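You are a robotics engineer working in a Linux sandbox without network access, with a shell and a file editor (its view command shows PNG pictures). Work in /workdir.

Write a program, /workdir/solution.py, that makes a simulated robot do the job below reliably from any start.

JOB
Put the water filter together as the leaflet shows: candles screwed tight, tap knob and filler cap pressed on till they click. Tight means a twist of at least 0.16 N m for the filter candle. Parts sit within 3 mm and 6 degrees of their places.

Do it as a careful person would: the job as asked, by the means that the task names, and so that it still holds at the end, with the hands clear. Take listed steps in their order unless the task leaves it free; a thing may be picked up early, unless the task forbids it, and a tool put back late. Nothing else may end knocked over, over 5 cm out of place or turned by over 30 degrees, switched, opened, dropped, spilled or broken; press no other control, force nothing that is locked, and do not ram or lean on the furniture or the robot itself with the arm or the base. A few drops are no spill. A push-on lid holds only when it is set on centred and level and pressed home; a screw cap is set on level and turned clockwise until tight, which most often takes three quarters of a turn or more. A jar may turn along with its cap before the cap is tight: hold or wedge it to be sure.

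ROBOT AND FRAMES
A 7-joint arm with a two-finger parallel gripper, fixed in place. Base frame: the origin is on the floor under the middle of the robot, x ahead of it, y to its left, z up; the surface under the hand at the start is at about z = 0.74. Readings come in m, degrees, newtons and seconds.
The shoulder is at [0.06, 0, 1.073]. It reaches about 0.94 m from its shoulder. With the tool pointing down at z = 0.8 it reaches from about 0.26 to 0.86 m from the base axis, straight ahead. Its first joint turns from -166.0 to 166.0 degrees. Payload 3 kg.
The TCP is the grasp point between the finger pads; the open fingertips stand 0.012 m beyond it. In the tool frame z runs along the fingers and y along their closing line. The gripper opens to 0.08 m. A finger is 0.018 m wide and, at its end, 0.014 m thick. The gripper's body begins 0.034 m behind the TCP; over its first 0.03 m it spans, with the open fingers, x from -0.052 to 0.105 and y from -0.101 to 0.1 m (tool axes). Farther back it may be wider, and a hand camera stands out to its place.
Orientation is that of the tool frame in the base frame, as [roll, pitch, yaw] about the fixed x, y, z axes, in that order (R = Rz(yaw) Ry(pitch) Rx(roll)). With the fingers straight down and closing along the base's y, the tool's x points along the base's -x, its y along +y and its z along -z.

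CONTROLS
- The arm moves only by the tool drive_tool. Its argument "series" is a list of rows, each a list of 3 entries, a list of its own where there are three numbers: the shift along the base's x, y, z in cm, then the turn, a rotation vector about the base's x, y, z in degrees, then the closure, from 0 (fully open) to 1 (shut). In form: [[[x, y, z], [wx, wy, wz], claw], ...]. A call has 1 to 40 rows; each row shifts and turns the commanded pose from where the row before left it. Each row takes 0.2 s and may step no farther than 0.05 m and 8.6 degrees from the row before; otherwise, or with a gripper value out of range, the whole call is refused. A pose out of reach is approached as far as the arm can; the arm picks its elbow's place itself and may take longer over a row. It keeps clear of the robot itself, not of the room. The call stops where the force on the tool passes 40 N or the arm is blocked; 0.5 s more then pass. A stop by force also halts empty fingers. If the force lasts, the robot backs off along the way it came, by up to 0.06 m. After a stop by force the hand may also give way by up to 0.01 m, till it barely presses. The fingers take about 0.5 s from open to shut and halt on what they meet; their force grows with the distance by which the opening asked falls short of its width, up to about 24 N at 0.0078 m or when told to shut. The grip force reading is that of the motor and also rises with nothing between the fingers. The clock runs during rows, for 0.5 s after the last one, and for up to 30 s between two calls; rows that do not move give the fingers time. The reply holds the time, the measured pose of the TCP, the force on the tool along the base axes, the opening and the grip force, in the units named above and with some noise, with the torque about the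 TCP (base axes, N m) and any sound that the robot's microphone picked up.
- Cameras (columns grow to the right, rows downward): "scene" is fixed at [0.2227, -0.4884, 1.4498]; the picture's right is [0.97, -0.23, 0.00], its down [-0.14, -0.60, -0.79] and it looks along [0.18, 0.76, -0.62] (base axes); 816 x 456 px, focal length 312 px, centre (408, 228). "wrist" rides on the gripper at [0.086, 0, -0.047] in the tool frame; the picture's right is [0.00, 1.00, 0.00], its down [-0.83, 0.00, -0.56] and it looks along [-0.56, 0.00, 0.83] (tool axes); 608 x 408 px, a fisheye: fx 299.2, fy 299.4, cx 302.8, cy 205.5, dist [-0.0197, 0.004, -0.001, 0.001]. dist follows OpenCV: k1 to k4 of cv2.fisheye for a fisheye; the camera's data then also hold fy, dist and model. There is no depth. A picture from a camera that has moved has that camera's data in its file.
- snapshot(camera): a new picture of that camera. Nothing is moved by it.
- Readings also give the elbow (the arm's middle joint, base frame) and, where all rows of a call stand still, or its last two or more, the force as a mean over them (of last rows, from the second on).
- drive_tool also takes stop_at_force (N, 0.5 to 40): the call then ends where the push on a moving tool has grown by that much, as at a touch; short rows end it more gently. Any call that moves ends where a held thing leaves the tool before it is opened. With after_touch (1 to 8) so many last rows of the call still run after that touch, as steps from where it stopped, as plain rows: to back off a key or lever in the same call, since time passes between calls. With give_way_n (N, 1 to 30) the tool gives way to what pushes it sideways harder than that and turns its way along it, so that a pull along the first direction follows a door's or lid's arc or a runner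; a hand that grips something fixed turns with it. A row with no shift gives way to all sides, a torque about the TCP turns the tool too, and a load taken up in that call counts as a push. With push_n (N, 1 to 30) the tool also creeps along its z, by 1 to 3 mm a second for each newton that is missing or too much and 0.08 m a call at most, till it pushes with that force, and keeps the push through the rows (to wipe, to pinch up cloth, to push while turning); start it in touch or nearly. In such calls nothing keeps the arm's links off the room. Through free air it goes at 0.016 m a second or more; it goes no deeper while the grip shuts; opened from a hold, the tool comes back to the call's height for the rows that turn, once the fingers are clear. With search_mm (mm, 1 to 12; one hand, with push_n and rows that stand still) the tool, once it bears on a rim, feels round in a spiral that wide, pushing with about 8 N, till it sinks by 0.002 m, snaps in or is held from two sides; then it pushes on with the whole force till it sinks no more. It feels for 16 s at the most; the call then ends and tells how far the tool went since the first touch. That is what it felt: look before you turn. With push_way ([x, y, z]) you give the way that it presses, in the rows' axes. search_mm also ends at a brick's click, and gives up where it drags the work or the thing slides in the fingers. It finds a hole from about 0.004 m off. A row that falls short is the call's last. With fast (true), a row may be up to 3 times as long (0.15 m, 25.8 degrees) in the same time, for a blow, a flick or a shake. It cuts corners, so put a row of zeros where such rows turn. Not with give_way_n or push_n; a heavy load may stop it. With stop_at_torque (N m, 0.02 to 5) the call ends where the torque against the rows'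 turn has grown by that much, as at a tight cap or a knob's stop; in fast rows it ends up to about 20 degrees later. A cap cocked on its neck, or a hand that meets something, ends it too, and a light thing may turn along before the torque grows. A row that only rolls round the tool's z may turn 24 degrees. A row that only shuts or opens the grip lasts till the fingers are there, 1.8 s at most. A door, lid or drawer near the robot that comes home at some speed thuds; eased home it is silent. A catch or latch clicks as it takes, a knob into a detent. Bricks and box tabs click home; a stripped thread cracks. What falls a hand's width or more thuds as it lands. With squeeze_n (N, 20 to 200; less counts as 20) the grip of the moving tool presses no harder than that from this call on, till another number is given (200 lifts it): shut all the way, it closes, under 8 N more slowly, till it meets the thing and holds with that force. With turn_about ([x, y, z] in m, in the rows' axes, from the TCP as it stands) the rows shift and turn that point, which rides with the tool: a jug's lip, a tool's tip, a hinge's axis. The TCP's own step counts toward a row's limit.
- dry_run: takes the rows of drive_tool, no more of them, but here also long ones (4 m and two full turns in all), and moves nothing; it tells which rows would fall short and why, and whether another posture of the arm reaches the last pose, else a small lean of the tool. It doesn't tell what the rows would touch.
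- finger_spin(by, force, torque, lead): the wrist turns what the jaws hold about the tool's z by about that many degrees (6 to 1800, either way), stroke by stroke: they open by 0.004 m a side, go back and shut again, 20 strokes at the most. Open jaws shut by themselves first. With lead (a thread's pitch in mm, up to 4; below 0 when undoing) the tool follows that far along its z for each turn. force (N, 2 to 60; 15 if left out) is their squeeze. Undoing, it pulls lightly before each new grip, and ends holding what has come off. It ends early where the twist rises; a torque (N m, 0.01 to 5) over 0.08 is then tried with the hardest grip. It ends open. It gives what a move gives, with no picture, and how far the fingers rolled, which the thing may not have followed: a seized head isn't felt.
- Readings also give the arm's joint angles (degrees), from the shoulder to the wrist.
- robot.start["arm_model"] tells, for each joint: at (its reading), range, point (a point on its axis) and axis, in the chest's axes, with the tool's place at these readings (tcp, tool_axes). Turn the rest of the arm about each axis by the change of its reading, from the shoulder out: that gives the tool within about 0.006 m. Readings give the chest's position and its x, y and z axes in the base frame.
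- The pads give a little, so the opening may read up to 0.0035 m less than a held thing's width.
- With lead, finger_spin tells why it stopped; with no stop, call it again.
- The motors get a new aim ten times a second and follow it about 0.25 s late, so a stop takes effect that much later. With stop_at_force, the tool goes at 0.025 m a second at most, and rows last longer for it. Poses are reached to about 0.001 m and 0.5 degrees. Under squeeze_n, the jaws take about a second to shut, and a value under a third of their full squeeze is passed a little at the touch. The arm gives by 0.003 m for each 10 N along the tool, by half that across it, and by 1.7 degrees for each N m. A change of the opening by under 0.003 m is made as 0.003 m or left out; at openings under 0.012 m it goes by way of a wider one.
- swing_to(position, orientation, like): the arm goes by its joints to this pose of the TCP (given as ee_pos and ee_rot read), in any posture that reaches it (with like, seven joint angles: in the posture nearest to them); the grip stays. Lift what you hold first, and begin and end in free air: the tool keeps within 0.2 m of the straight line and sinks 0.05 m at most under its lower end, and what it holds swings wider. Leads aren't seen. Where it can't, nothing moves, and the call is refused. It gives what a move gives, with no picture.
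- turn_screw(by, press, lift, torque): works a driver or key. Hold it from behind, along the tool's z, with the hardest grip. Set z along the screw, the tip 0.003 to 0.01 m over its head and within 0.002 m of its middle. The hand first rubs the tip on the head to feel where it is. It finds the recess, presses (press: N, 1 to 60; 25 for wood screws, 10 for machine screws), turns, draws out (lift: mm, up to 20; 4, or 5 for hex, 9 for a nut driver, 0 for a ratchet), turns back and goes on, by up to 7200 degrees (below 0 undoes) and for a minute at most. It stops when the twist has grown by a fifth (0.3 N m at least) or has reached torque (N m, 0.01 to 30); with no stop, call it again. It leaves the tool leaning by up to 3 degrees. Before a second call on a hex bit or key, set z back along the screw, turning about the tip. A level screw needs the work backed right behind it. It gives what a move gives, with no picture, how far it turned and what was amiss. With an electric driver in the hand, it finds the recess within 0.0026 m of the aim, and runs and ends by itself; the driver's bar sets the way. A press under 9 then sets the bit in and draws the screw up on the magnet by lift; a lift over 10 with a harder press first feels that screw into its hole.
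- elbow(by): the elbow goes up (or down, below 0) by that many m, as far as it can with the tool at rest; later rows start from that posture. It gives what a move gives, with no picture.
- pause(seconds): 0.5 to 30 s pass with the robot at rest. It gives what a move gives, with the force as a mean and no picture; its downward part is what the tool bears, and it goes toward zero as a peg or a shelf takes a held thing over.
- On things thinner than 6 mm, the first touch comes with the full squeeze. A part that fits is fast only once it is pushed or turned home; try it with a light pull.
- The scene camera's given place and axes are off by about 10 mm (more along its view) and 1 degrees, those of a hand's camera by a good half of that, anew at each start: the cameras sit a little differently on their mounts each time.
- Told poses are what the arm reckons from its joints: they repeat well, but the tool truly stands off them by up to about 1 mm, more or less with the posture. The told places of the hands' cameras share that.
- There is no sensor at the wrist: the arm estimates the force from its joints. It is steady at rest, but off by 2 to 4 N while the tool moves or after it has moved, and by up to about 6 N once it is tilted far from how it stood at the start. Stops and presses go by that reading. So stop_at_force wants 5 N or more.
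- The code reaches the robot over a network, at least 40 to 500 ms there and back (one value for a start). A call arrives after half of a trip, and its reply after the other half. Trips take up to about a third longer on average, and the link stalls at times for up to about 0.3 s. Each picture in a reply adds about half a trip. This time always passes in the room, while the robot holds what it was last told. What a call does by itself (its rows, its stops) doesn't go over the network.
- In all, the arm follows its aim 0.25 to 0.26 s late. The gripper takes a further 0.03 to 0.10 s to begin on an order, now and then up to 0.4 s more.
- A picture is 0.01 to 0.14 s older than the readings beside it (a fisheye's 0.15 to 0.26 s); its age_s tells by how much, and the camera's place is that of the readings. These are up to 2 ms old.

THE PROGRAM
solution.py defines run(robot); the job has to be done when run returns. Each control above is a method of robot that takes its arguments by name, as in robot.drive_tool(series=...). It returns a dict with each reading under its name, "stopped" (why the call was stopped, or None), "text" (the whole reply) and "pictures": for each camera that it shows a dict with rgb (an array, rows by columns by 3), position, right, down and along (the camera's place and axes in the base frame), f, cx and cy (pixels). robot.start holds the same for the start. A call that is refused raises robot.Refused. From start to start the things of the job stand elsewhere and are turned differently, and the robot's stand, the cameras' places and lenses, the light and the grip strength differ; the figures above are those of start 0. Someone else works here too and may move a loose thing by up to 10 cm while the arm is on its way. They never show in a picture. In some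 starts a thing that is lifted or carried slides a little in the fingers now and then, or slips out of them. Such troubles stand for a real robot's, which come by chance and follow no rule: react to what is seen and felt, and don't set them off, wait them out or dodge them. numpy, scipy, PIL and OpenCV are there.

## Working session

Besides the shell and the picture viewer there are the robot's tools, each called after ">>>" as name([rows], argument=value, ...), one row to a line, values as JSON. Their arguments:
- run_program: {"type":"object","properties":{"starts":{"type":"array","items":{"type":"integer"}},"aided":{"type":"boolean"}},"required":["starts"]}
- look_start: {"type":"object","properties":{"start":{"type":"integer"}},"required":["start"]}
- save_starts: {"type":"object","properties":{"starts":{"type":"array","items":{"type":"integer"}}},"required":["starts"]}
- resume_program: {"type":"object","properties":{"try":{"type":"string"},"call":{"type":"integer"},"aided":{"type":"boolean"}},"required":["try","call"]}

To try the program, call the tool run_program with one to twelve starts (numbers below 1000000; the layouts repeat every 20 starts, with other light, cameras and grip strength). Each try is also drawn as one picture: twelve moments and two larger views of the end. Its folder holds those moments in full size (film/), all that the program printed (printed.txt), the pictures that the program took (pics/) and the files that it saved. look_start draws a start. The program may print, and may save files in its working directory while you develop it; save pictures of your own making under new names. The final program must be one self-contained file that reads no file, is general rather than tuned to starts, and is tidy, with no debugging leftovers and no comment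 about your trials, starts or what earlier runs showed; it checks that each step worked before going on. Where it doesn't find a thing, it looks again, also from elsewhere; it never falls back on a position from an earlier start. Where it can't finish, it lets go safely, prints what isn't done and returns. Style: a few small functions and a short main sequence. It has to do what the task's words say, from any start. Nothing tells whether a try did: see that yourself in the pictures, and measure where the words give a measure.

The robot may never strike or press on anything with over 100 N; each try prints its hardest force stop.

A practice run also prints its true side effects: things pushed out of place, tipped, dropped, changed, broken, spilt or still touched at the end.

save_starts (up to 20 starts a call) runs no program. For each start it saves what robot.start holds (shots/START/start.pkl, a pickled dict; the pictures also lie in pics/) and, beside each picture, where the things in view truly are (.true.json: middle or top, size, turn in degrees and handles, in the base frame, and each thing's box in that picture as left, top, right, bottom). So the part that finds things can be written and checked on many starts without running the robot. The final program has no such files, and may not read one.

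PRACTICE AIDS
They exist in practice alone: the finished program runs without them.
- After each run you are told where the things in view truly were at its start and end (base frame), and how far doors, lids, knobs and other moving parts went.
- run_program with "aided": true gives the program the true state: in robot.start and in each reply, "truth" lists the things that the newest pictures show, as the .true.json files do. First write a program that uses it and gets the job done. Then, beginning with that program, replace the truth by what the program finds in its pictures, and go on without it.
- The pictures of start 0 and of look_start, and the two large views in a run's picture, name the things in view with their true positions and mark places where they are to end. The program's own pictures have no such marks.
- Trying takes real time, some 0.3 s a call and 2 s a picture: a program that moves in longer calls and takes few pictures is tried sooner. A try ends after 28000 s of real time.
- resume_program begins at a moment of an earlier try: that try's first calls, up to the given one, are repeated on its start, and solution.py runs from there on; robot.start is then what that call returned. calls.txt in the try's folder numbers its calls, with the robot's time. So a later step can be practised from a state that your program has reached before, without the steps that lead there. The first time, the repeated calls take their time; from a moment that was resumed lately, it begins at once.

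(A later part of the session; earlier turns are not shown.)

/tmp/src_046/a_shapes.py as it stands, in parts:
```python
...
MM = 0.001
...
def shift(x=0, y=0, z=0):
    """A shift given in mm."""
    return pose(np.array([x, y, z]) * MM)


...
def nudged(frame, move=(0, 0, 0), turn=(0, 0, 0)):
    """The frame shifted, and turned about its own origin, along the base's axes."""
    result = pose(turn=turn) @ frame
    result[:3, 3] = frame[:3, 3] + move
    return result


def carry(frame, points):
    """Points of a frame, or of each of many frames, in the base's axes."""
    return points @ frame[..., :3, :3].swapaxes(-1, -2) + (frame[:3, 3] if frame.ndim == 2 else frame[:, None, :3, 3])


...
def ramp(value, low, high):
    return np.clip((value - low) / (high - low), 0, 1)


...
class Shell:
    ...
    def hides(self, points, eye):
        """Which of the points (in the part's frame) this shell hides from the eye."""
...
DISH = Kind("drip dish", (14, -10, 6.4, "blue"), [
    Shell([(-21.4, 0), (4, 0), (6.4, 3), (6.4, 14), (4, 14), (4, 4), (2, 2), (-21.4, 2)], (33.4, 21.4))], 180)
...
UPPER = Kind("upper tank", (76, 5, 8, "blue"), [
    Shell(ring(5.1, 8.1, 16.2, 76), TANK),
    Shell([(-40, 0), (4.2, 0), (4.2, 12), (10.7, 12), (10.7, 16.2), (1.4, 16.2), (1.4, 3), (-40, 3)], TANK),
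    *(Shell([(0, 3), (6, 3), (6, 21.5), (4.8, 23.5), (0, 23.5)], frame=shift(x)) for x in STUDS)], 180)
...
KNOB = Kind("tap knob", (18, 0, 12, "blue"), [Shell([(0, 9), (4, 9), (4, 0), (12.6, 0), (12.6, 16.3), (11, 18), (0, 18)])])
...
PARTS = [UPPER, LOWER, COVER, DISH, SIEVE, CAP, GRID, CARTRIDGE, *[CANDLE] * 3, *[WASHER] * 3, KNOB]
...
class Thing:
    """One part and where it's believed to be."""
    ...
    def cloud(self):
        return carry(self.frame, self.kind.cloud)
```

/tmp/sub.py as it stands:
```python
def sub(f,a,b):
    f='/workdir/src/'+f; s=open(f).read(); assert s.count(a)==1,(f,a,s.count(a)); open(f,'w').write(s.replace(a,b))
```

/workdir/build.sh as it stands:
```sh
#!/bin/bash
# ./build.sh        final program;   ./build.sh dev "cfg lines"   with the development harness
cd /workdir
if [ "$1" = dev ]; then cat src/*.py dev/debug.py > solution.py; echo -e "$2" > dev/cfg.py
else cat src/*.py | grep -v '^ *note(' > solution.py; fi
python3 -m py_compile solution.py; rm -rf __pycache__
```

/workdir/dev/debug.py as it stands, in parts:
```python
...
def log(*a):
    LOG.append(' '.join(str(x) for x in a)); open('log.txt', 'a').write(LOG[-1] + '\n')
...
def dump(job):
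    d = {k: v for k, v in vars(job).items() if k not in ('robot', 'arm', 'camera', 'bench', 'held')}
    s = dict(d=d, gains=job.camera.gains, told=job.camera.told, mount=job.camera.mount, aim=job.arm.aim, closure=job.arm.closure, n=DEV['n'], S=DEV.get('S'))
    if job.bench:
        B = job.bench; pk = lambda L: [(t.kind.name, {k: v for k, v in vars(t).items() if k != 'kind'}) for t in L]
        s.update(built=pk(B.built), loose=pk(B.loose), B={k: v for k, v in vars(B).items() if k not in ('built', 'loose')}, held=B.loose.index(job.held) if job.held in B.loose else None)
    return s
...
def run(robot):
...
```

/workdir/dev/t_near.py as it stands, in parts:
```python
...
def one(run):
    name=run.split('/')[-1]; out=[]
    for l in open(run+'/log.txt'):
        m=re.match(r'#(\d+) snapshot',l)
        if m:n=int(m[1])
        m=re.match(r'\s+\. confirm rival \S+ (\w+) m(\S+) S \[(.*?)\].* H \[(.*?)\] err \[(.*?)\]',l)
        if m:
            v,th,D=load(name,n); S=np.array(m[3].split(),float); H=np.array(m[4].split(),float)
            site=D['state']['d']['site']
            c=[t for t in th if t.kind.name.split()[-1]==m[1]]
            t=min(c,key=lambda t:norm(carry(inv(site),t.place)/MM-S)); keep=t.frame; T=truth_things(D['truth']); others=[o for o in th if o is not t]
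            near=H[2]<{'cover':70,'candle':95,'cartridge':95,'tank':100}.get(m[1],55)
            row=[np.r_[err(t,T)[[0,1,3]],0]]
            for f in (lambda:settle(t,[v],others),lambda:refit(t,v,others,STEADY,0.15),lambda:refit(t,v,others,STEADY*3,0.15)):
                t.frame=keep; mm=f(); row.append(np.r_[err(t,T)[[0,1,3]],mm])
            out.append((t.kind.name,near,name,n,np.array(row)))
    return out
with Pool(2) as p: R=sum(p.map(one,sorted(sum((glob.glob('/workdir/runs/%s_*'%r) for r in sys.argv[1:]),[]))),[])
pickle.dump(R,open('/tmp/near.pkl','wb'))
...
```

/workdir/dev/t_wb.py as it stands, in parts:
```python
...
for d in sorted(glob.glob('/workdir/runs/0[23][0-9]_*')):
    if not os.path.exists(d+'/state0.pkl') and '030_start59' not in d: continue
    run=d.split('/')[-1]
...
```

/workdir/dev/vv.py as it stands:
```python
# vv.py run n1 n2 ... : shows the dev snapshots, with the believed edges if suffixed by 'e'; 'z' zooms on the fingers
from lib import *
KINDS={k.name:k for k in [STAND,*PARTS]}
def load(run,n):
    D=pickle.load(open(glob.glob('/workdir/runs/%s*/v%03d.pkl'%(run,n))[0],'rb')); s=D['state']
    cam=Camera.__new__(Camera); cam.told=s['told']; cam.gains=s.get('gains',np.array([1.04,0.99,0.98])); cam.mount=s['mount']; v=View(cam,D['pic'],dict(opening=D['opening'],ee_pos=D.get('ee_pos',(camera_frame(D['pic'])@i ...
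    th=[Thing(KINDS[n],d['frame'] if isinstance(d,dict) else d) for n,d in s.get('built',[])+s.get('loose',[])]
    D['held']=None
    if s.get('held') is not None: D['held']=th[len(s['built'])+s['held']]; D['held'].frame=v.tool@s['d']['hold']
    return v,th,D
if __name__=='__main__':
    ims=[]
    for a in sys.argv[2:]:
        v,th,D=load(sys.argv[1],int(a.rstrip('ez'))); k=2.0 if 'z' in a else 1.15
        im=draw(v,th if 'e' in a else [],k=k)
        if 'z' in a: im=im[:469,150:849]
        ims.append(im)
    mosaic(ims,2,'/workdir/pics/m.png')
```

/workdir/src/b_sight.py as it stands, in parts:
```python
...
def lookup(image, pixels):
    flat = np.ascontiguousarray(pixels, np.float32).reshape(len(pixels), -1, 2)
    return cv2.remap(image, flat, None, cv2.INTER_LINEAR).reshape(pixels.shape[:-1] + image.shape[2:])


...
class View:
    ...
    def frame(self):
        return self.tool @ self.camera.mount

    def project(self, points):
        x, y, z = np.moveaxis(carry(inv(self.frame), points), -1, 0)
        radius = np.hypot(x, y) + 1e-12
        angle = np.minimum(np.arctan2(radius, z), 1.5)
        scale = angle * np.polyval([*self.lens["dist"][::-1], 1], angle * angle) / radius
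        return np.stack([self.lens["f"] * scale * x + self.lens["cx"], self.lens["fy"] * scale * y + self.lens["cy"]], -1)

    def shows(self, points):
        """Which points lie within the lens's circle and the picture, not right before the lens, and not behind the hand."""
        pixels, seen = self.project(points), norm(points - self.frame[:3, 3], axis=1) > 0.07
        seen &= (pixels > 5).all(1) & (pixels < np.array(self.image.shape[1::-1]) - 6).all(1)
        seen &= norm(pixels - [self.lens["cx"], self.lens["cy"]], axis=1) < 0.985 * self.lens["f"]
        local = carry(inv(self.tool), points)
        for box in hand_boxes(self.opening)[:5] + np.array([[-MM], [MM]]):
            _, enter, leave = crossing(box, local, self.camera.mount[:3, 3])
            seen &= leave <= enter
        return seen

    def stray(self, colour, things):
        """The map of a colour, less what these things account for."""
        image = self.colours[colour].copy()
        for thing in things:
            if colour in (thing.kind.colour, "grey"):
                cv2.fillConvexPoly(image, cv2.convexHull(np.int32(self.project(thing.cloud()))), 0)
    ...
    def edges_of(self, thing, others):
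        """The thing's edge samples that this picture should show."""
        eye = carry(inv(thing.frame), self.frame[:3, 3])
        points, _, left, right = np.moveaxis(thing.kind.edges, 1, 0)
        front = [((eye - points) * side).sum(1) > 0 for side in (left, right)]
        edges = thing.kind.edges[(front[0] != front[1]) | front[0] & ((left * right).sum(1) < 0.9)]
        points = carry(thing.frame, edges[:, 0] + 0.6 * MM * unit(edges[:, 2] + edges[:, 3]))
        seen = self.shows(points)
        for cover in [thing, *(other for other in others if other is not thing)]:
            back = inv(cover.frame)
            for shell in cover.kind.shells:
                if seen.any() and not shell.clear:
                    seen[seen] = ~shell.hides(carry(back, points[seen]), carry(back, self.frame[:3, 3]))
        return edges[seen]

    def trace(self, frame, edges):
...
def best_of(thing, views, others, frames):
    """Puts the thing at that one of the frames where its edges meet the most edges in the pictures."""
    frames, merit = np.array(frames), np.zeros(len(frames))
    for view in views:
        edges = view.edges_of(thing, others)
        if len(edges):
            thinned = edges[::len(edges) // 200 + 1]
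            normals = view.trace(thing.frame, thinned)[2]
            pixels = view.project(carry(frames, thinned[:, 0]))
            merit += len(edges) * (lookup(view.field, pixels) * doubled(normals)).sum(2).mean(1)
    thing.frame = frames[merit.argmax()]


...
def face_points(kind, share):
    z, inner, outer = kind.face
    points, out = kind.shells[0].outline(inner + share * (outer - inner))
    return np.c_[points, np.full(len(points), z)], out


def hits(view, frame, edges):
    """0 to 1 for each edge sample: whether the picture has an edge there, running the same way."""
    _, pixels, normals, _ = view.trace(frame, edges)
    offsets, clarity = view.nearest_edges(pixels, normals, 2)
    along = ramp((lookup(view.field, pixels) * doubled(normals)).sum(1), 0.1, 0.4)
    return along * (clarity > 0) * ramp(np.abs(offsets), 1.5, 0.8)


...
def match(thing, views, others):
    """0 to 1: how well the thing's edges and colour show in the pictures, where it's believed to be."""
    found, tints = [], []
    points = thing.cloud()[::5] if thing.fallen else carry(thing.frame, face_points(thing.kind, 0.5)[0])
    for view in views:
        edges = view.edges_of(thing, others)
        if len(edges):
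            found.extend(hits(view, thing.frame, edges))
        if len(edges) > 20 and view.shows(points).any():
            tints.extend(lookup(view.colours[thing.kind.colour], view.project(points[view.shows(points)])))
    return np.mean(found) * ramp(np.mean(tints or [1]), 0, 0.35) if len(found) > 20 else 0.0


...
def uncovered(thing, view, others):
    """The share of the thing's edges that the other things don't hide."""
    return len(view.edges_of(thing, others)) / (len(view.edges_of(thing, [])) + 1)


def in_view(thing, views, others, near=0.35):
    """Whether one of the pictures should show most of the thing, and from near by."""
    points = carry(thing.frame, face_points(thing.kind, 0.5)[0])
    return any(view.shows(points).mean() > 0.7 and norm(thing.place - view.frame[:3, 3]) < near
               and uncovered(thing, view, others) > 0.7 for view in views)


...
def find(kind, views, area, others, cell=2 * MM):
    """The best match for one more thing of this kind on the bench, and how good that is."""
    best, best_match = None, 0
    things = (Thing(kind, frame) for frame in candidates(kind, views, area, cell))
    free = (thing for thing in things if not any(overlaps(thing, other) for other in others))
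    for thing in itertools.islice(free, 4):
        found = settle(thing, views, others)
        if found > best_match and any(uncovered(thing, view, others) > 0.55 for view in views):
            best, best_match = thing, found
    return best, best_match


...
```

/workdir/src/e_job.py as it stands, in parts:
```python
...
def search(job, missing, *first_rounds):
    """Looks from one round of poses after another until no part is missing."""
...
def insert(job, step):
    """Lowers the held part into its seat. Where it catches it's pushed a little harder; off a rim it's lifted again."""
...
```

```bash
cd /workdir/dev; python3 vv.py 052_start1037 163e 189e 204e 161; python3 - <<'EOF'
import sys; sys.argv=['x']
from vv import *
for n in 161,163,174,186,189,191,204,207,209:
    try: v,th,D=load('052_start1037',n)
    except Exception as e: continue
    t=[t for t in th if t.kind is UPPER][0]
    e=v.edges_of(t,th); pts=carry(t.frame,face_points(t.kind,0.5)[0]); pts=pts[v.shows(pts)]
    px=v.project(pts); print(n,len(e),hits(v,t.frame,e).mean().round(2),len(pts),lookup(v.colours['blue'],px).mean().round(2),np.median(lookup(v.image,px),0).round(),v.camera.gains.round(2))
EOF
```

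```text
161 821 0.66 135 0.84 [40. 54. 77.] [1.05 0.99 0.96]
163 421 0.8 27 0.07 [73. 82. 93.] [1.05 0.99 0.96]
174 430 0.84 28 0.05 [ 81.  91. 102.] [1.05 0.99 0.96]
186 421 0.83 27 0.18 [70. 80. 95.] [1.05 0.99 0.96]
189 343 0.49 1 0.05 [ 84.  95. 108.] [1.05 0.99 0.96]
191 343 0.59 1 0.07 [74. 84. 96.] [1.05 0.99 0.96]
204 410 0.82 19 0.14 [73. 84. 99.] [1.05 0.99 0.96]Traceback (most recent call last):
  File "<stdin>", line 8, in <module>
  File "<string>", line 12, in lookup
ValueError: cannot reshape array of size 0 into shape (0,newaxis,2)
```

View /workdir/pics/m.png

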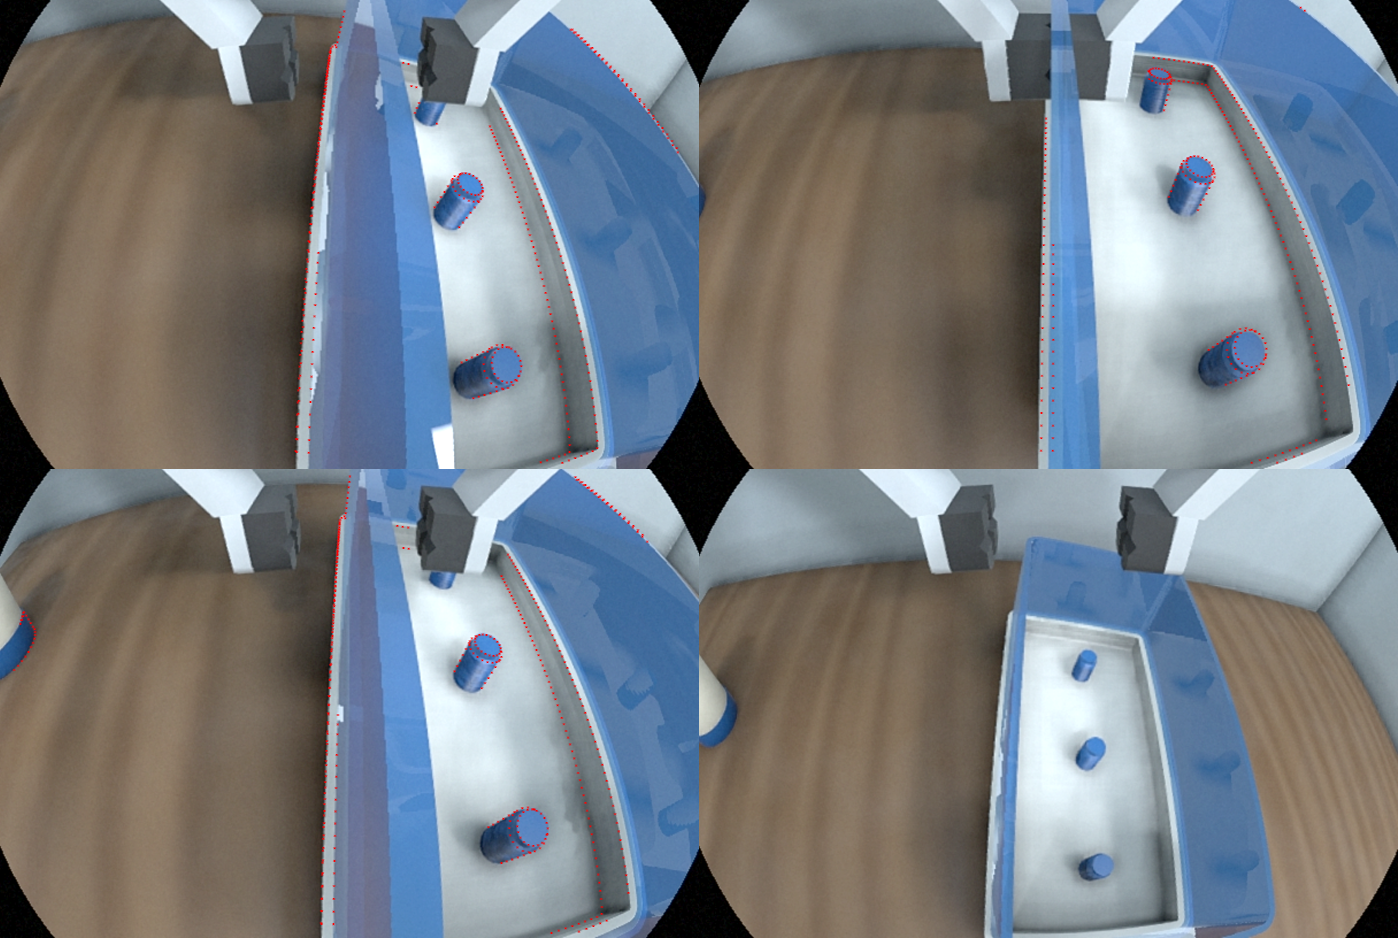

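```bash
cd /workdir/dev; cat > t_tint.py <<'EOF'
from vv import *
import re, collections
from multiprocessing import Pool
def one(run):
    name=run.split('/')[-1]; out=[]
    for l in open(run+'/log.txt'):
        m=re.match(r'#(\d+) snapshot',l)
        if m:n=int(m[1])
        m=re.match(r'\s+\. (confirm|load|seated|base).*? (\w+) m(\d\S+) S \[(.*?)\].* err \[(.*?)\]',l)
        if m:
            v,th,D=load(name,n); S=np.array(m[4].split(),float); site=D['state']['d']['site']
            c=[t for t in th if t.kind.name.split()[-1]==m[2]]
            t=min(c,key=lambda t:norm(carry(inv(site),t.place)/MM-S)); t.frame=nudged(t.frame,carry(site,S*MM)-t.place)
            pts=t.cloud()[::5] if t.fallen else carry(t.frame,face_points(t.kind,0.5)[0]); s=v.shows(pts); e=v.edges_of(t,th)
            if s.any() and len(e)>20:
                out.append((t.kind.name,m[1],name,n,s.mean(),float(ramp(lookup(v.colours[t.kind.colour],v.project(pts[s])).mean(),0,0.35)),float(m[3]),norm(np.array(m[5].split(),float))))
    return out
with Pool(2) as p: R=sum(p.map(one,sorted(sum((glob.glob('/workdir/runs/%s_*'%r) for r in sys.argv[1:]),[]))),[])
pickle.dump(R,open('/tmp/tint.pkl','wb'))
G=collections.defaultdict(list)
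for r in R: G[r[:2]].append(r)
for k,v in sorted(G.items()):
    good=[r for r in v if r[7]<5]; low=[r for r in good if r[5]<0.8]
    if good: print(k,len(good),'share min %.2f med %.2f'%(min(r[4] for r in good),np.median([r[4] for r in good])),'low tint',len(low),[(round(float(r[4]),2),round(r[5],1)) for r in sorted(low,key=lambda r:r[5])[:6]],'| gone',[(round(float(r[4]),2),round(r[5],1),r[6]) for r in v if r[7]>15 and r[4]<0.35])
EOF
time python3 t_tint.py 045 046 052 2>&1 | cut -c1-260
```

```text
('cover', 'base') 32 share min 0.93 med 0.97 low tint 0 [] | gone []
('cover', 'confirm') 98 share min 0.43 med 0.88 low tint 0 [] | gone []
('cover', 'load') 134 share min 0.41 med 0.66 low tint 0 [] | gone []
('cover', 'seated') 33 share min 0.89 med 0.98 low tint 0 [] | gone []
('drip dish', 'base') 38 share min 1.00 med 1.00 low tint 0 [] | gone []
('drip dish', 'confirm') 82 share min 0.49 med 0.76 low tint 0 [] | gone []
('drip dish', 'load') 108 share min 0.54 med 0.60 low tint 0 [] | gone []
('drip dish', 'seated') 44 share min 0.99 med 1.00 low tint 0 [] | gone []
('drip grid', 'confirm') 82 share min 1.00 med 1.00 low tint 0 [] | gone []
('drip grid', 'load') 116 share min 1.00 med 1.00 low tint 0 [] | gone []
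('drip grid', 'seated') 36 share min 1.00 med 1.00 low tint 0 [] | gone []
('filler cap', 'confirm') 70 share min 0.84 med 1.00 low tint 0 [] | gone []
('filler cap', 'load') 100 share min 0.55 med 0.59 low tint 0 [] | gone []
('filler cap', 'seated') 32 share min 1.00 med 1.00 low tint 0 [] | gone []
('filler sieve', 'base') 32 share min 1.00 med 1.00 low tint 0 [] | gone []
('filler sieve', 'confirm') 72 share min 0.79 med 1.00 low tint 0 [] | gone []
('filler sieve', 'load') 101 share min 0.79 med 1.00 low tint 0 [] | gone []
('filler sieve', 'seated') 32 share min 1.00 med 1.00 low tint 0 [] | gone []
('filter candle', 'confirm') 344 share min 0.97 med 1.00 low tint 6 [(1.0, 0.8), (0.97, 0.8), (1.0, 0.8), (1.0, 0.8), (1.0, 0.8), (0.97, 0.8)] | gone []
('filter candle', 'load') 397 share min 0.92 med 1.00 low tint 3 [(0.97, 0.8), (0.97, 0.8), (0.97, 0.8)] | gone []
('filter candle', 'seated') 209 share min 1.00 med 1.00 low tint 0 [] | gone []
('lower tank', 'base') 103 share min 0.09 med 0.63 low tint 0 [] | gone []
('lower tank', 'confirm') 72 share min 0.01 med 0.47 low tint 0 [] | gone []
('lower tank', 'load') 102 share min 0.01 med 0.16 low tint 0 [] | gone []
('lower tank', 'seated') 36 share min 0.59 med 0.76 low tint 0 [] | gone []
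('mineral cartridge', 'confirm') 82 share min 1.00 med 1.00 low tint 0 [] | gone []
('mineral cartridge', 'load') 112 share min 0.56 med 0.62 low tint 0 [] | gone []
('mineral cartridge', 'seated') 36 share min 1.00 med 1.00 low tint 0 [] | gone []
('sealing washer', 'confirm') 240 share min 1.00 med 1.00 low tint 0 [] | gone []
('sealing washer', 'load') 331 share min 1.00 med 1.00 low tint 0 [] | gone []
('sealing washer', 'seated') 104 share min 1.00 med 1.00 low tint 0 [] | gone []
('stand', 'base') 41 share min 0.01 med 0.86 low tint 0 [] | gone []
('tap knob', 'confirm') 73 share min 1.00 med 1.00 low tint 0 [] | gone []
('tap knob', 'load') 108 share min 1.00 med 1.00 low tint 0 [] | gone []
('tap knob', 'seated') 48 share min 1.00 med 1.00 low tint 0 [] | gone []
('upper tank', 'base') 241 share min 0.13 med 0.61 low tint 2 [(0.85, 0.0), (0.88, 0.3)] | gone []
('upper tank', 'confirm') 80 share min 0.02 med 0.61 low tint 5 [(0.15, 0.1), (0.15, 0.2), (0.1, 0.4), (0.15, 0.5), (0.32, 0.7)] | gone []
('upper tank', 'load') 106 share min 0.01 med 0.23 low tint 16 [(0.02, 0.0), (0.02, 0.0), (0.01, 0.0), (0.01, 0.0), (0.02, 0.1), (0.02, 0.1)] | gone []
('upper tank', 'seated') 35 share min 0.63 med 0.76 low tint 0 [] | gone []
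real	1m22.823s
user	2m21.958s
sys	0m3.276s
```

```bash
cd /workdir; python3 - <<'EOF'
import pickle
R=pickle.load(open('/tmp/tint.pkl','rb'))
print([(r[1],r[2][-4:],r[3],round(float(r[4]),2),round(r[5],1),r[6]) for r in R if r[0]=='upper tank' and r[5]<0.9 and r[4]>0.12])
exec(open('/tmp/sub.py').read())
sub('b_sight.py','''        if len(edges) > 20 and view.shows(points).any():
''','''        if len(edges) > 20 and view.shows(points).mean() > 0.35:
''')
EOF
grep -h "MISHAP" runs/04[56]_*/log.txt runs/051*/log.txt runs/052*/log.txt runs/039*/log.txt | python3 -c "
import sys,re,numpy as np,collections
C=collections.Counter()
for l in sys.stdin:
    m=re.search(r'MISHAP (\w+) .*err \[(.*?)\]',l)
    if m: C[m[1],'false' if np.linalg.norm(np.array(m[2].split(),float))<5 else 'true']+=1
print(sorted(C.items()))"
```

```text
[('load', '1008', 153, 0.34, 0.7, 0.73), ('load', '1008', 155, 0.34, 0.9, 0.77), ('base', '1013', 300, 0.86, 0.9, 0.66), ('load', '1015', 147, 0.13, 0.8, 0.75), ('base', '1018', 487, 0.92, 0.8, 0.34), ('confirm', '1019', 156, 0.27, 0.9, 0.65), ('load', '1021', 134, 0.19, 0.8, 0.61), ('base', '1021', 298, 0.96, 0.9, 0.3), ('base', '1022', 310, 0.87, 0.9, 0.69), ('base', '1022', 319, 0.87, 0.9, 0.77), ('base', '1022', 326, 0.88, 0.9, 0.75), ('base', '1022', 332, 0.88, 0.9, 0.75), ('base', '1022', 338, 0.87, 0.9, 0.77), ('base', '1022', 350, 0.88, 0.9, 0.73), ('base', '1022', 382, 0.87, 0.9, 0.78), ('load', '1025', 143, 0.23, 0.5, 0.57), ('load', '1026', 125, 0.12, 0.9, 0.69), ('base', '1027', 283, 0.89, 0.9, 0.44), ('base', '1030', 284, 0.89, 0.9, 0.67), ('base', '1039', 311, 0.88, 0.3, 0.15), ('confirm', '1032', 137, 0.32, 0.7, 0.48), ('base', '1032', 298, 0.84, 0.9, 0.77), ('confirm', '1037', 163, 0.15, 0.2, 0.13), ('confirm', '1037', 174, 0.15, 0.1,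 0.11), ('confirm', '1037', 186, 0.15, 0.5, 0.4), ('base', '1037', 365, 0.82, 0.9, 0.72), ('base', '1042', 313, 0.85, 0.0, 0.0)]
[(('candle', 'true'), 49), (('cap', 'true'), 1), (('cartridge', 'true'), 14), (('cover', 'false'), 1), (('cover', 'true'), 7), (('dish', 'false'), 11), (('dish', 'true'), 14), (('grid', 'true'), 3), (('sieve', 'true'), 1), (('tank', 'false'), 4), (('tank', 'true'), 6), (('washer', 'false'), 2), (('washer', 'true'), 5)]
```

```bash
cd /workdir; grep -H "MISHAP \(dish\|cover\|washer\|tank\)" runs/04[56]_*/log.txt runs/051*/log.txt runs/052*/log.txt runs/039*/log.txt | python3 -c "
import sys,re,numpy as np
for l in sys.stdin:
    m=re.search(r'MISHAP (\w+) .*err \[(.*?)\]',l)
    if m and np.linalg.norm(np.array(m[2].split(),float))<5: print(l.split('/')[1],m[1],m[2])"; cd dev; python3 vv.py 052_start1042 313e 313 
```

```text
045_start1019 cover  0.3  0.9 -1.6
046_start1021 tank -0.6  0.8 -1.5
046_start1022 washer -0.9  1.6  0.1
052_start1037 tank -1.5 -0.2 -0.9
052_start1037 tank -1.6 -0.  -0.9
052_start1037 tank -1.2  0.7 -0.3
039_start70 washer -0.7 -0.5 -0.7
039_start72 dish -0.5  0.2  0.3
039_start78 dish 1.  1.9 0.8
039_start78 dish -0.7 -1.   0.8
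039_start78 dish -0.7 -0.3  0.8
039_start78 dish 0.9 1.8 0.8
039_start78 dish -0.5 -1.   0.8
039_start78 dish -0.2  0.2  0.8
039_start78 dish -0.8 -0.3  0.8
039_start78 dish -0.8 -0.4  0.8
039_start78 dish 1.8 2.6 0.8
039_start78 dish -0.6  0.1  0.8
```

View /workdir/pics/m.png

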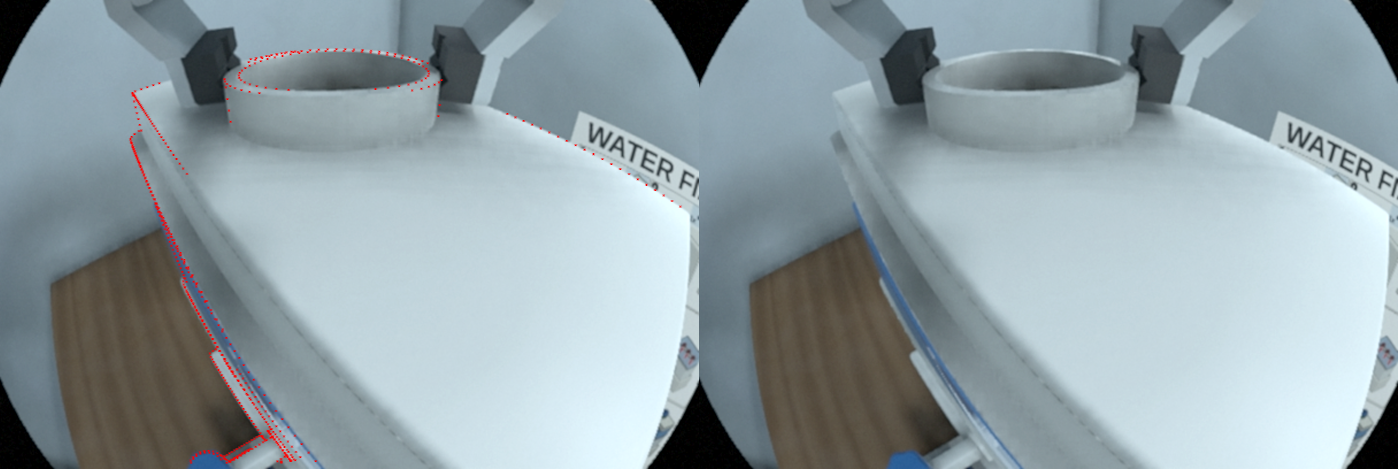

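```bash
cd /workdir; cp -r src /tmp/src_052; python3 - <<'EOF'
exec(open('/tmp/sub.py').read())
sub('b_sight.py','''    def shows(self, points):
        """Which points lie within the lens's circle and the picture, not right before the lens, and not behind the hand."""
''','''    def shows(self, points, covers=()):
        """Which points lie within the lens's circle and the picture, not right before the lens, nor behind hand or covers."""
''')
sub('b_sight.py','''            seen &= leave <= enter
        return seen
''','''            seen &= leave <= enter
        for cover in covers:
            back = inv(cover.frame)
            for shell in cover.kind.shells:
                if seen.any() and not shell.clear:
                    seen[seen] = ~shell.hides(carry(back, points[seen]), carry(back, self.frame[:3, 3]))
        return seen
''')
sub('b_sight.py','''        seen = self.shows(points)
        for cover in [thing, *(other for other in others if other is not thing)]:
            back = inv(cover.frame)
            for shell in cover.kind.shells:
                if seen.any() and not shell.clear:
                    seen[seen] = ~shell.hides(carry(back, points[seen]), carry(back, self.frame[:3, 3]))
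        return edges[seen]
''','''        return edges[self.shows(points, [thing, *(other for other in others if other is not thing)])]
''')
sub('b_sight.py','''        edges = view.edges_of(thing, others)
        if len(edges):
            found.extend(hits(view, thing.frame, edges))
        if len(edges) > 20 and view.shows(points).mean() > 0.35:
            tints.extend(lookup(view.colours[thing.kind.colour], view.project(points[view.shows(points)])))
''','''        edges, seen = view.edges_of(thing, others), view.shows(points, [other for other in others if other is not thing])
        if len(edges):
            found.extend(hits(view, thing.frame, edges))
        if len(edges) > 20 and seen.mean() > 0.35:
            tints.extend(lookup(view.colours[thing.kind.colour], view.project(points[seen])))
''')
EOF
cat dev/lib.py | head -30; ls dev/*.py | tr '\n' ' '
```

```text
import os,sys,pickle,glob,time
for f in ('a_shapes','b_sight','c_arm','d_plan'): exec(open(f'/workdir/src/{f}.py').read())
sys.path.insert(0,'/workdir/dev')
from show import mosaic
def draw(view,things,others=None,k=1.5,crop=None):
    im=(255*(view.lens['rgb'][...,::-1]/np.percentile(view.lens['rgb'],99.5)).clip(0,1)**0.75).astype('u1'); im=cv2.resize(im,None,fx=k,fy=k,interpolation=cv2.INTER_CUBIC); al=[]
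    for t in things:
        e=view.edges_of(t,others if others is not None else things)
        if not len(e): continue
        for p in (view.project(carry(t.frame,e[:,0]))+0.5)*k-0.5: cv2.circle(im,(int(p[0]*16),int(p[1]*16)),int(6*k),(0,0,255),-1,cv2.LINE_AA,4); al.append(p)
    if crop and al:
        lo=np.maximum(np.min(al,0)-crop*k,0).astype(int); hi=(np.max(al,0)+crop*k).astype(int); im=im[lo[1]:hi[1],lo[0]:hi[0]]
    return im[::-1,::-1].copy()
TN={'filter stand':STAND,'drip dish':DISH,'drip grid':GRID,'clear lower tank':LOWER,'mineral cartridge':CARTRIDGE,'blue upper tank':UPPER,'red sealing washer':WASHER,'filter cover':COVER,'green filler sieve':SIEVE,'blue tap knob':KNOB,'filter candle':CANDLE,'blue filler cap':CAP}
def truth_things(tr):
    d={(t['name'],tuple(t['centre'])):t for t in tr}; out=[]
    for t in d.values():
        if t['name'] not in TN: continue
        k=TN[t['name']]; T=pose([*t['centre'][:2],t['foot_top_z'][0]],Z*t['yaw'])@shift(y={STAND:39,LOWER:30}.get(k,0)); out.append(Thing(k,T))
    return out
def err(t,TT):
    c=[q for q in TT if q.kind is t.kind]
    if not c: return np.full(4,np.nan)
    q=min(c,key=lambda q:norm(q.place-t.place)); P=t.kind.period
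    return np.r_[(t.place-q.place)/MM,((bearing(t.frame[:3,0])-bearing(q.frame[:3,0])+P/2)%P-P/2) if P else 0]
dev/base.py dev/calib0.py dev/cfg.py dev/collect.py dev/crop.py dev/debug.py dev/e_job_old.py dev/fk.py dev/geo.py dev/lib.py dev/m1.py dev/m2.py dev/meas.py dev/pre1.py dev/show.py dev/st_drop.py dev/t13.py dev/t_ask.py dev/t_bars.py dev/t_base.py dev/t_base2.py dev/t_cal.py dev/t_conf.py dev/t_cov.py dev/t_cover.py dev/t_fallen.py dev/t_grip.py dev/t_hold.py dev/t_lay.py dev/t_lean.py dev/t_near.py dev/t_plan.py dev/t_right.py dev/t_right2.py dev/t_room.py dev/t_side.py dev/t_slide.py dev/t_survey.py dev/t_tint.py dev/t_tip.py dev/t_upper.py dev/t_wb.py dev/t_wb2.py dev/t_x.py dev/t_zoom.py dev/vv.py dev/x1.py dev/x2.py dev/x3.py dev/x30.py dev/x31.py dev/x4.py dev/x5.py dev/x_tmp.py 
```

```bash
cd /workdir/dev; cat > t_match.py <<'EOF'
# old and new match: on the survey's views (true things, and the best false "one more"), and on things taken away from single views
from vv import *
import re, collections, vv, lib
from multiprocessing import Pool
new_match=match
def old_match(thing, views, others):
    found, tints = [], []
    points = thing.cloud()[::5] if thing.fallen else carry(thing.frame, face_points(thing.kind, 0.5)[0])
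    for view in views:
        edges = view.edges_of(thing, others)
        if len(edges):
            found.extend(hits(view, thing.frame, edges))
        if len(edges) > 20 and view.shows(points).any():
            tints.extend(lookup(view.colours[thing.kind.colour], view.project(points[view.shows(points)])))
    return np.mean(found) * ramp(np.mean(tints or [1]), 0, 0.35) if len(found) > 20 else 0.0
def one(run):
    name=run.split('/')[-1]; out=[]; snaps=[]
    for l in open(run+'/log.txt'):
        m=re.match(r'#(\d+) snapshot',l)
        if m:n=int(m[1]); snaps.append(n)
        if 'checkpoint 0' in l:
            S=pickle.load(open(run+'/state0.pkl','rb')); views=[load(name,k)[0] for k in snaps[-6:]]
            for v in views: v.camera.mount=S['mount']
            th=[Thing(KINDS[a],d['frame']) for a,d in S['built']+S['loose']]; area=(S['d']['site']@shift(30,-20),1.04,0.56)
            for t in th: out.append(('survey',t.kind.name,name,old_match(t,views,th),new_match(t,views,th)))
            for kind in set(PARTS):
                r=[]
                for f in old_match,new_match: lib.match=f; r.append(find(kind,views,area,th)[1])
                out.append(('false',kind.name,name,*r))
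        m=re.match(r'\s+\. (confirm|base).*? (\w+) m(\d\S+) S \[(.*?)\].* err \[(.*?)\]',l)
        if m and (m[1]=='base' or 'rival' in l):
            v,th,D=load(name,n); S=np.array(m[4].split(),float); site=D['state']['d']['site']
            c=[t for t in th if t.kind.name.split()[-1]==m[2]]
            t=min(c,key=lambda t:norm(carry(inv(site),t.place)/MM-S)); t.frame=nudged(t.frame,carry(site,S*MM)-t.place)
            if m[1]=='base':
                built=th[:len(D['state']['built'])]; shown=[b for b in built if len(v.edges_of(b,th))>40]
                if shown: out.append(('built',t.kind.name,name+' %d'%n,*(max(f(b,[v],th) for b in shown) for f in (old_match,new_match))))
            else: out.append(('there' if norm(np.array(m[5].split(),float))<5 else 'gone',t.kind.name,name+' %d'%n,old_match(t,[v],th),new_match(t,[v],th)))
    return out
with Pool(2) as p: R=sum(p.map(one,sorted(sum((glob.glob('/workdir/runs/%s_*'%r) for r in sys.argv[1:]),[]))),[])
G=collections.defaultdict(list)
for r in R: G[r[:2]].append(r[3:])
for k,v in sorted(G.items()):
    v=np.array(v); f=np.max if k[0] in('false','gone') else np.min
    print(k,len(v),f.__name__,f(v,0).round(2),'changed',(abs(v[:,0]-v[:,1])>0.03).sum())
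EOF
time python3 t_match.py 045 052 2>&1 | cut -c1-200
```

```text
('built', 'cover') 22 min [0.83 0.83] changed 0
('built', 'drip dish') 24 min [0.55 0.55] changed 0
('built', 'filler sieve') 22 min [0.83 0.83] changed 1
('built', 'lower tank') 72 min [0.58 0.64] changed 4
('built', 'stand') 48 min [0.56 0.58] changed 3
('built', 'upper tank') 166 min [0.58 0.58] changed 11
('false', 'cover') 24 max [0.29 0.29] changed 0
('false', 'drip dish') 24 max [0.41 0.5 ] changed 2
('false', 'drip grid') 24 max [0.36 0.36] changed 0
('false', 'filler cap') 24 max [0.25 0.  ] changed 8
('false', 'filler sieve') 24 max [0.11 0.11] changed 0
('false', 'filter candle') 24 max [0.29 0.29] changed 0
('false', 'lower tank') 24 max [0 0] changed 0
('false', 'mineral cartridge') 24 max [0.35 0.35] changed 0
('false', 'sealing washer') 24 max [0 0] changed 0
('false', 'tap knob') 24 max [0.46 0.46] changed 0
('false', 'upper tank') 24 max [0.35 0.35] changed 0
('gone', 'cover') 7 max [0.67 0.67] changed 0
('gone', 'drip grid') 2 max [0.01 0.01] changed 0
('gone', 'filler cap') 1 max [0. 0.] changed 0
('gone', 'filter candle') 10 max [0.58 0.58] changed 0
('gone', 'sealing washer') 3 max [0. 0.] changed 0
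('survey', 'cover') 24 min [0.81 0.81] changed 0
('survey', 'drip dish') 24 min [0.73 0.73] changed 0
('survey', 'drip grid') 24 min [0.8 0.8] changed 0
('survey', 'filler cap') 24 min [0.82 0.82] changed 0
('survey', 'filler sieve') 24 min [0.81 0.81] changed 0
('survey', 'filter candle') 72 min [0.68 0.68] changed 0
('survey', 'lower tank') 24 min [0.68 0.68] changed 0
('survey', 'mineral cartridge') 24 min [0.73 0.73] changed 0
('survey', 'sealing washer') 72 min [0.87 0.87] changed 0
('survey', 'stand') 24 min [0.85 0.85] changed 0
('survey', 'tap knob') 24 min [0.8 0.8] changed 0
('survey', 'upper tank') 24 min [0.7 0.7] changed 0
('there', 'cover') 63 min [0.32 0.32] changed 0
('there', 'drip dish') 52 min [0.49 0.49] changed 0
('there', 'drip grid') 56 min [0.44 0.44] changed 0
('there', 'filler cap') 50 min [0.69 0.69] changed 0
('there', 'filler sieve') 52 min [0.84 0.84] changed 0
('there', 'filter candle') 255 min [0.5 0.5] changed 0
('there', 'lower tank') 50 min [0.36 0.36] changed 0
('there', 'mineral cartridge') 58 min [0.62 0.62] changed 0
('there', 'sealing washer') 163 min [0.78 0.78] changed 0
('there', 'tap knob') 49 min [0.4 0.4] changed 0
('there', 'upper tank') 56 min [0.11 0.58] changed 5
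real	5m43.059s
user	10m49.690s
sys	0m12.163s
```

```bash
cd /workdir; python3 - <<'EOF'
exec(open('/tmp/sub.py').read())
sub('b_sight.py','''        if len(edges) > 20 and seen.mean() > 0.35:
            tints.extend(lookup(view.colours[thing.kind.colour], view.project(points[seen])))
    return np.mean(found) * ramp(np.mean(tints or [1]), 0, 0.35) if len(found) > 20 else 0.0
''','''        if len(edges) > 20 and seen.any():
            tints.extend(lookup(view.colours[thing.kind.colour], view.project(points[seen])))
    tint = np.mean(tints) if len(tints) > 0.35 * len(points) else 1
    return np.mean(found) * ramp(tint, 0, 0.35) if len(found) > 20 else 0.0
''')
EOF
cd dev; cat >> t_match.py <<'EOF'
print([r for r in R if r[0]=='false' and r[4]>0.38])
EOF
time python3 t_match.py 045 052 2>&1 | grep -v "changed 0" | cut -c1-700
```

```text
('built', 'filler sieve') 22 min [0.83 0.83] changed 1
('built', 'lower tank') 72 min [0.58 0.64] changed 4
('built', 'stand') 48 min [0.56 0.58] changed 3
('built', 'upper tank') 166 min [0.58 0.58] changed 11
('false', 'drip dish') 24 max [0.41 0.5 ] changed 2
('false', 'filler cap') 24 max [0.25 0.  ] changed 8
('there', 'upper tank') 56 min [0.11 0.58] changed 5
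[('false', 'tap knob', '045_start1000', np.float64(0.4553897165417599), np.float64(0.4553897165417599)), ('false', 'tap knob', '045_start1008', np.float64(0.4398232688295214), np.float64(0.4398232688295214)), ('false', 'tap knob', '045_start1012', np.float64(0.4640864850301296), np.float64(0.4640864850301296)), ('false', 'tap knob', '045_start1013', np.float64(0.42823043479321), np.float64(0.42823043479321)), ('false', 'tap knob', '045_start1015', np.float64(0.42856701543234743), np.float64(0.42856701543234743)), ('false', 'tap knob', '045_start1018', np.float64(0.4067913780464058), np.float64(0.4067913780464058)), ('false', 'tap knob', '045_start1020', np.float64(0.45813524645551384), np.fl
real	7m26.099s
user	12m19.195s
sys	0m13.718s
```

```bash
cd /workdir/dev; cat > /tmp/fd.py <<'EOF'
import sys; sys.path.insert(0,'/workdir/dev')
from vv import *
import re
for run in sorted(glob.glob('/workdir/runs/045_*')+glob.glob('/workdir/runs/052_*')):
    name=run.split('/')[-1]; snaps=[]
    for l in open(run+'/log.txt'):
        m=re.match(r'#(\d+) snapshot',l)
        if m: snaps.append(int(m[1]))
        if 'checkpoint 0' in l: break
    S=pickle.load(open(run+'/state0.pkl','rb')); views=[load(name,k)[0] for k in snaps[-6:]]
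    for v in views: v.camera.mount=S['mount']
    th=[Thing(KINDS[a],d['frame']) for a,d in S['built']+S['loose']]; area=(S['d']['site']@shift(30,-20),1.04,0.56)
    for kind in DISH,KNOB:
        t,m=find(kind,views,area,th)
        if m>0.4: print(name,kind.name,round(m,2),(carry(inv(S['d']['site']),t.place)/MM).round(),[round(uncovered(t,v,th),2) for v in views])
EOF
python3 /tmp/fd.py
```

```text
045_start1000 tap knob 0.46 [433. 169.   0.] [0.0, 0.0, 0.99, 0.0, 0.0, 0.99]
045_start1008 tap knob 0.44 [382. 189.  -0.] [0.0, 0.0, 0.99, 0.0, 0.99, 0.99]
045_start1012 tap knob 0.46 [477. 217.   0.] [0.0, 0.0, 0.99, 0.0, 0.0, 0.99]
045_start1013 tap knob 0.43 [369. 222.  -0.] [0.0, 0.0, 0.99, 0.0, 0.99, 0.99]
045_start1015 tap knob 0.43 [367. 184.   0.] [0.0, 0.0, 0.99, 0.0, 0.99, 0.99]
045_start1018 tap knob 0.41 [384. 180.  -0.] [0.0, 0.0, 0.99, 0.0, 0.97, 0.99]
045_start1020 tap knob 0.46 [434. 168.  -0.] [0.0, 0.0, 0.99, 0.0, 0.0, 0.99]
045_start1028 tap knob 0.45 [ 341. -191.    0.] [0.0, 0.89, 0.89, 0.0, 0.84, 0.84]
052_start1032 tap knob 0.46 [476. 215.  -0.] [0.0, 0.0, 0.99, 0.0, 0.0, 0.99]
052_start1037 tap knob 0.42 [471. 203.  -0.] [0.0, 0.0, 0.99, 0.0, 0.0, 0.99]
052_start1040 tap knob 0.41 [432. 169.   0.] [0.0, 0.0, 0.99, 0.0, 0.97, 0.99]
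052_start1042 tap knob 0.4 [382. 215.  -0.] [0.0, 0.0, 0.99, 0.0, 0.98, 0.99]
052_start1043 drip dish 0.5 [-202.  196.   -0.] [0.02, 0.02, 0.0, 0.97, 0.0, 0.0]
```

```bash
cd /workdir; python3 - <<'EOF'
exec(open('/tmp/sub.py').read())
sub('b_sight.py','''def in_view(thing, views, others, near=0.35):
    """Whether one of the pictures should show most of the thing, and from near by."""
    points = carry(thing.frame, face_points(thing.kind, 0.5)[0])
    return any(view.shows(points).mean() > 0.7 and norm(thing.place - view.frame[:3, 3]) < near
               and uncovered(thing, view, others) > 0.7 for view in views)
''','''def in_view(thing, views, others, near=0.35, share=0.7):
    """Whether one of the pictures should show that share of the thing, and from near by."""
    points = carry(thing.frame, face_points(thing.kind, 0.5)[0])
    return any(view.shows(points).mean() > share and norm(thing.place - view.frame[:3, 3]) < near
               and uncovered(thing, view, others) > share for view in views)
''')
sub('b_sight.py','''any(uncovered(thing, view, others) > 0.55 for view in views):''','''in_view(thing, views, others, near=np.inf, share=0.55):''')
EOF
cat > /tmp/fd2.py <<'EOF'
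import sys; sys.path.insert(0,'/workdir/dev')
from vv import *
import re,collections
G=collections.defaultdict(list)
for run in sorted(glob.glob('/workdir/runs/04[568]_*')+glob.glob('/workdir/runs/052_*')):
    name=run.split('/')[-1]; snaps=[]
    for l in open(run+'/log.txt'):
        m=re.match(r'#(\d+) snapshot',l)
        if m: snaps.append(int(m[1]))
        if 'checkpoint 0' in l: break
    S=pickle.load(open(run+'/state0.pkl','rb')); views=[load(name,k)[0] for k in snaps[-6:]]; first=[load(name,k)[0] for k in snaps[:3]]
    for v in views: v.camera.mount=S['mount']
    th=[Thing(KINDS[a],d['frame']) for a,d in S['built']+S['loose']]
    def best(t,views,th): return max(min(v.shows(carry(t.frame,face_points(t.kind,0.5)[0])).mean(),uncovered(t,v,th)) for v in views)
    for t in th: G[t.kind.name].append(best(t,views,th))
    G['first stand'].append(best(th[0],first,[]))
print({k:round(float(min(v)),2) for k,v in G.items()})
EOF
python3 /tmp/fd2.py; python3 /tmp/fd.py | grep dish
```

```text
{'stand': 1.0, 'upper tank': 0.97, 'lower tank': 0.81, 'cover': 0.96, 'drip dish': 1.0, 'filler sieve': 1.0, 'filler cap': 0.99, 'drip grid': 1.0, 'mineral cartridge': 0.99, 'filter candle': 0.99, 'sealing washer': 0.99, 'tap knob': 0.99, 'first stand': 0.76}
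```

```bash
cd /workdir; ./build.sh; wc -l solution.py; python3 - <<'EOF'
import ast,re,collections
s=open('/workdir/solution.py').read(); t=ast.parse(s)
names=[n.name for n in ast.walk(t) if isinstance(n,(ast.FunctionDef,ast.ClassDef))]+[x.id for n in t.body if isinstance(n,ast.Assign) for x in ast.walk(n.targets[0]) if isinstance(x,ast.Name)]
print('unused',[n for n in names if len(re.findall(r'\b%s\b'%n,s))<2 and not n.startswith('__')])
print('long',max(len(l) for l in s.split('\n')),'note' in s, re.findall(r'open\(|pickle|truth|print\(',s))
print(sorted(((n.end_lineno-n.lineno+1,n.name) for n in ast.walk(t) if isinstance(n,ast.FunctionDef)),reverse=True)[:6])
EOF
cp solution.py /tmp/solution_053.py
```

```text
1492 solution.py
unused ['run']
long 133 False ['print(', 'print(']
[(23, 'sample_edges'), (22, 'fit'), (22, 'candidates'), (19, 'take_stock'), (19, 'free_spot'), (19, 'follow')]
```

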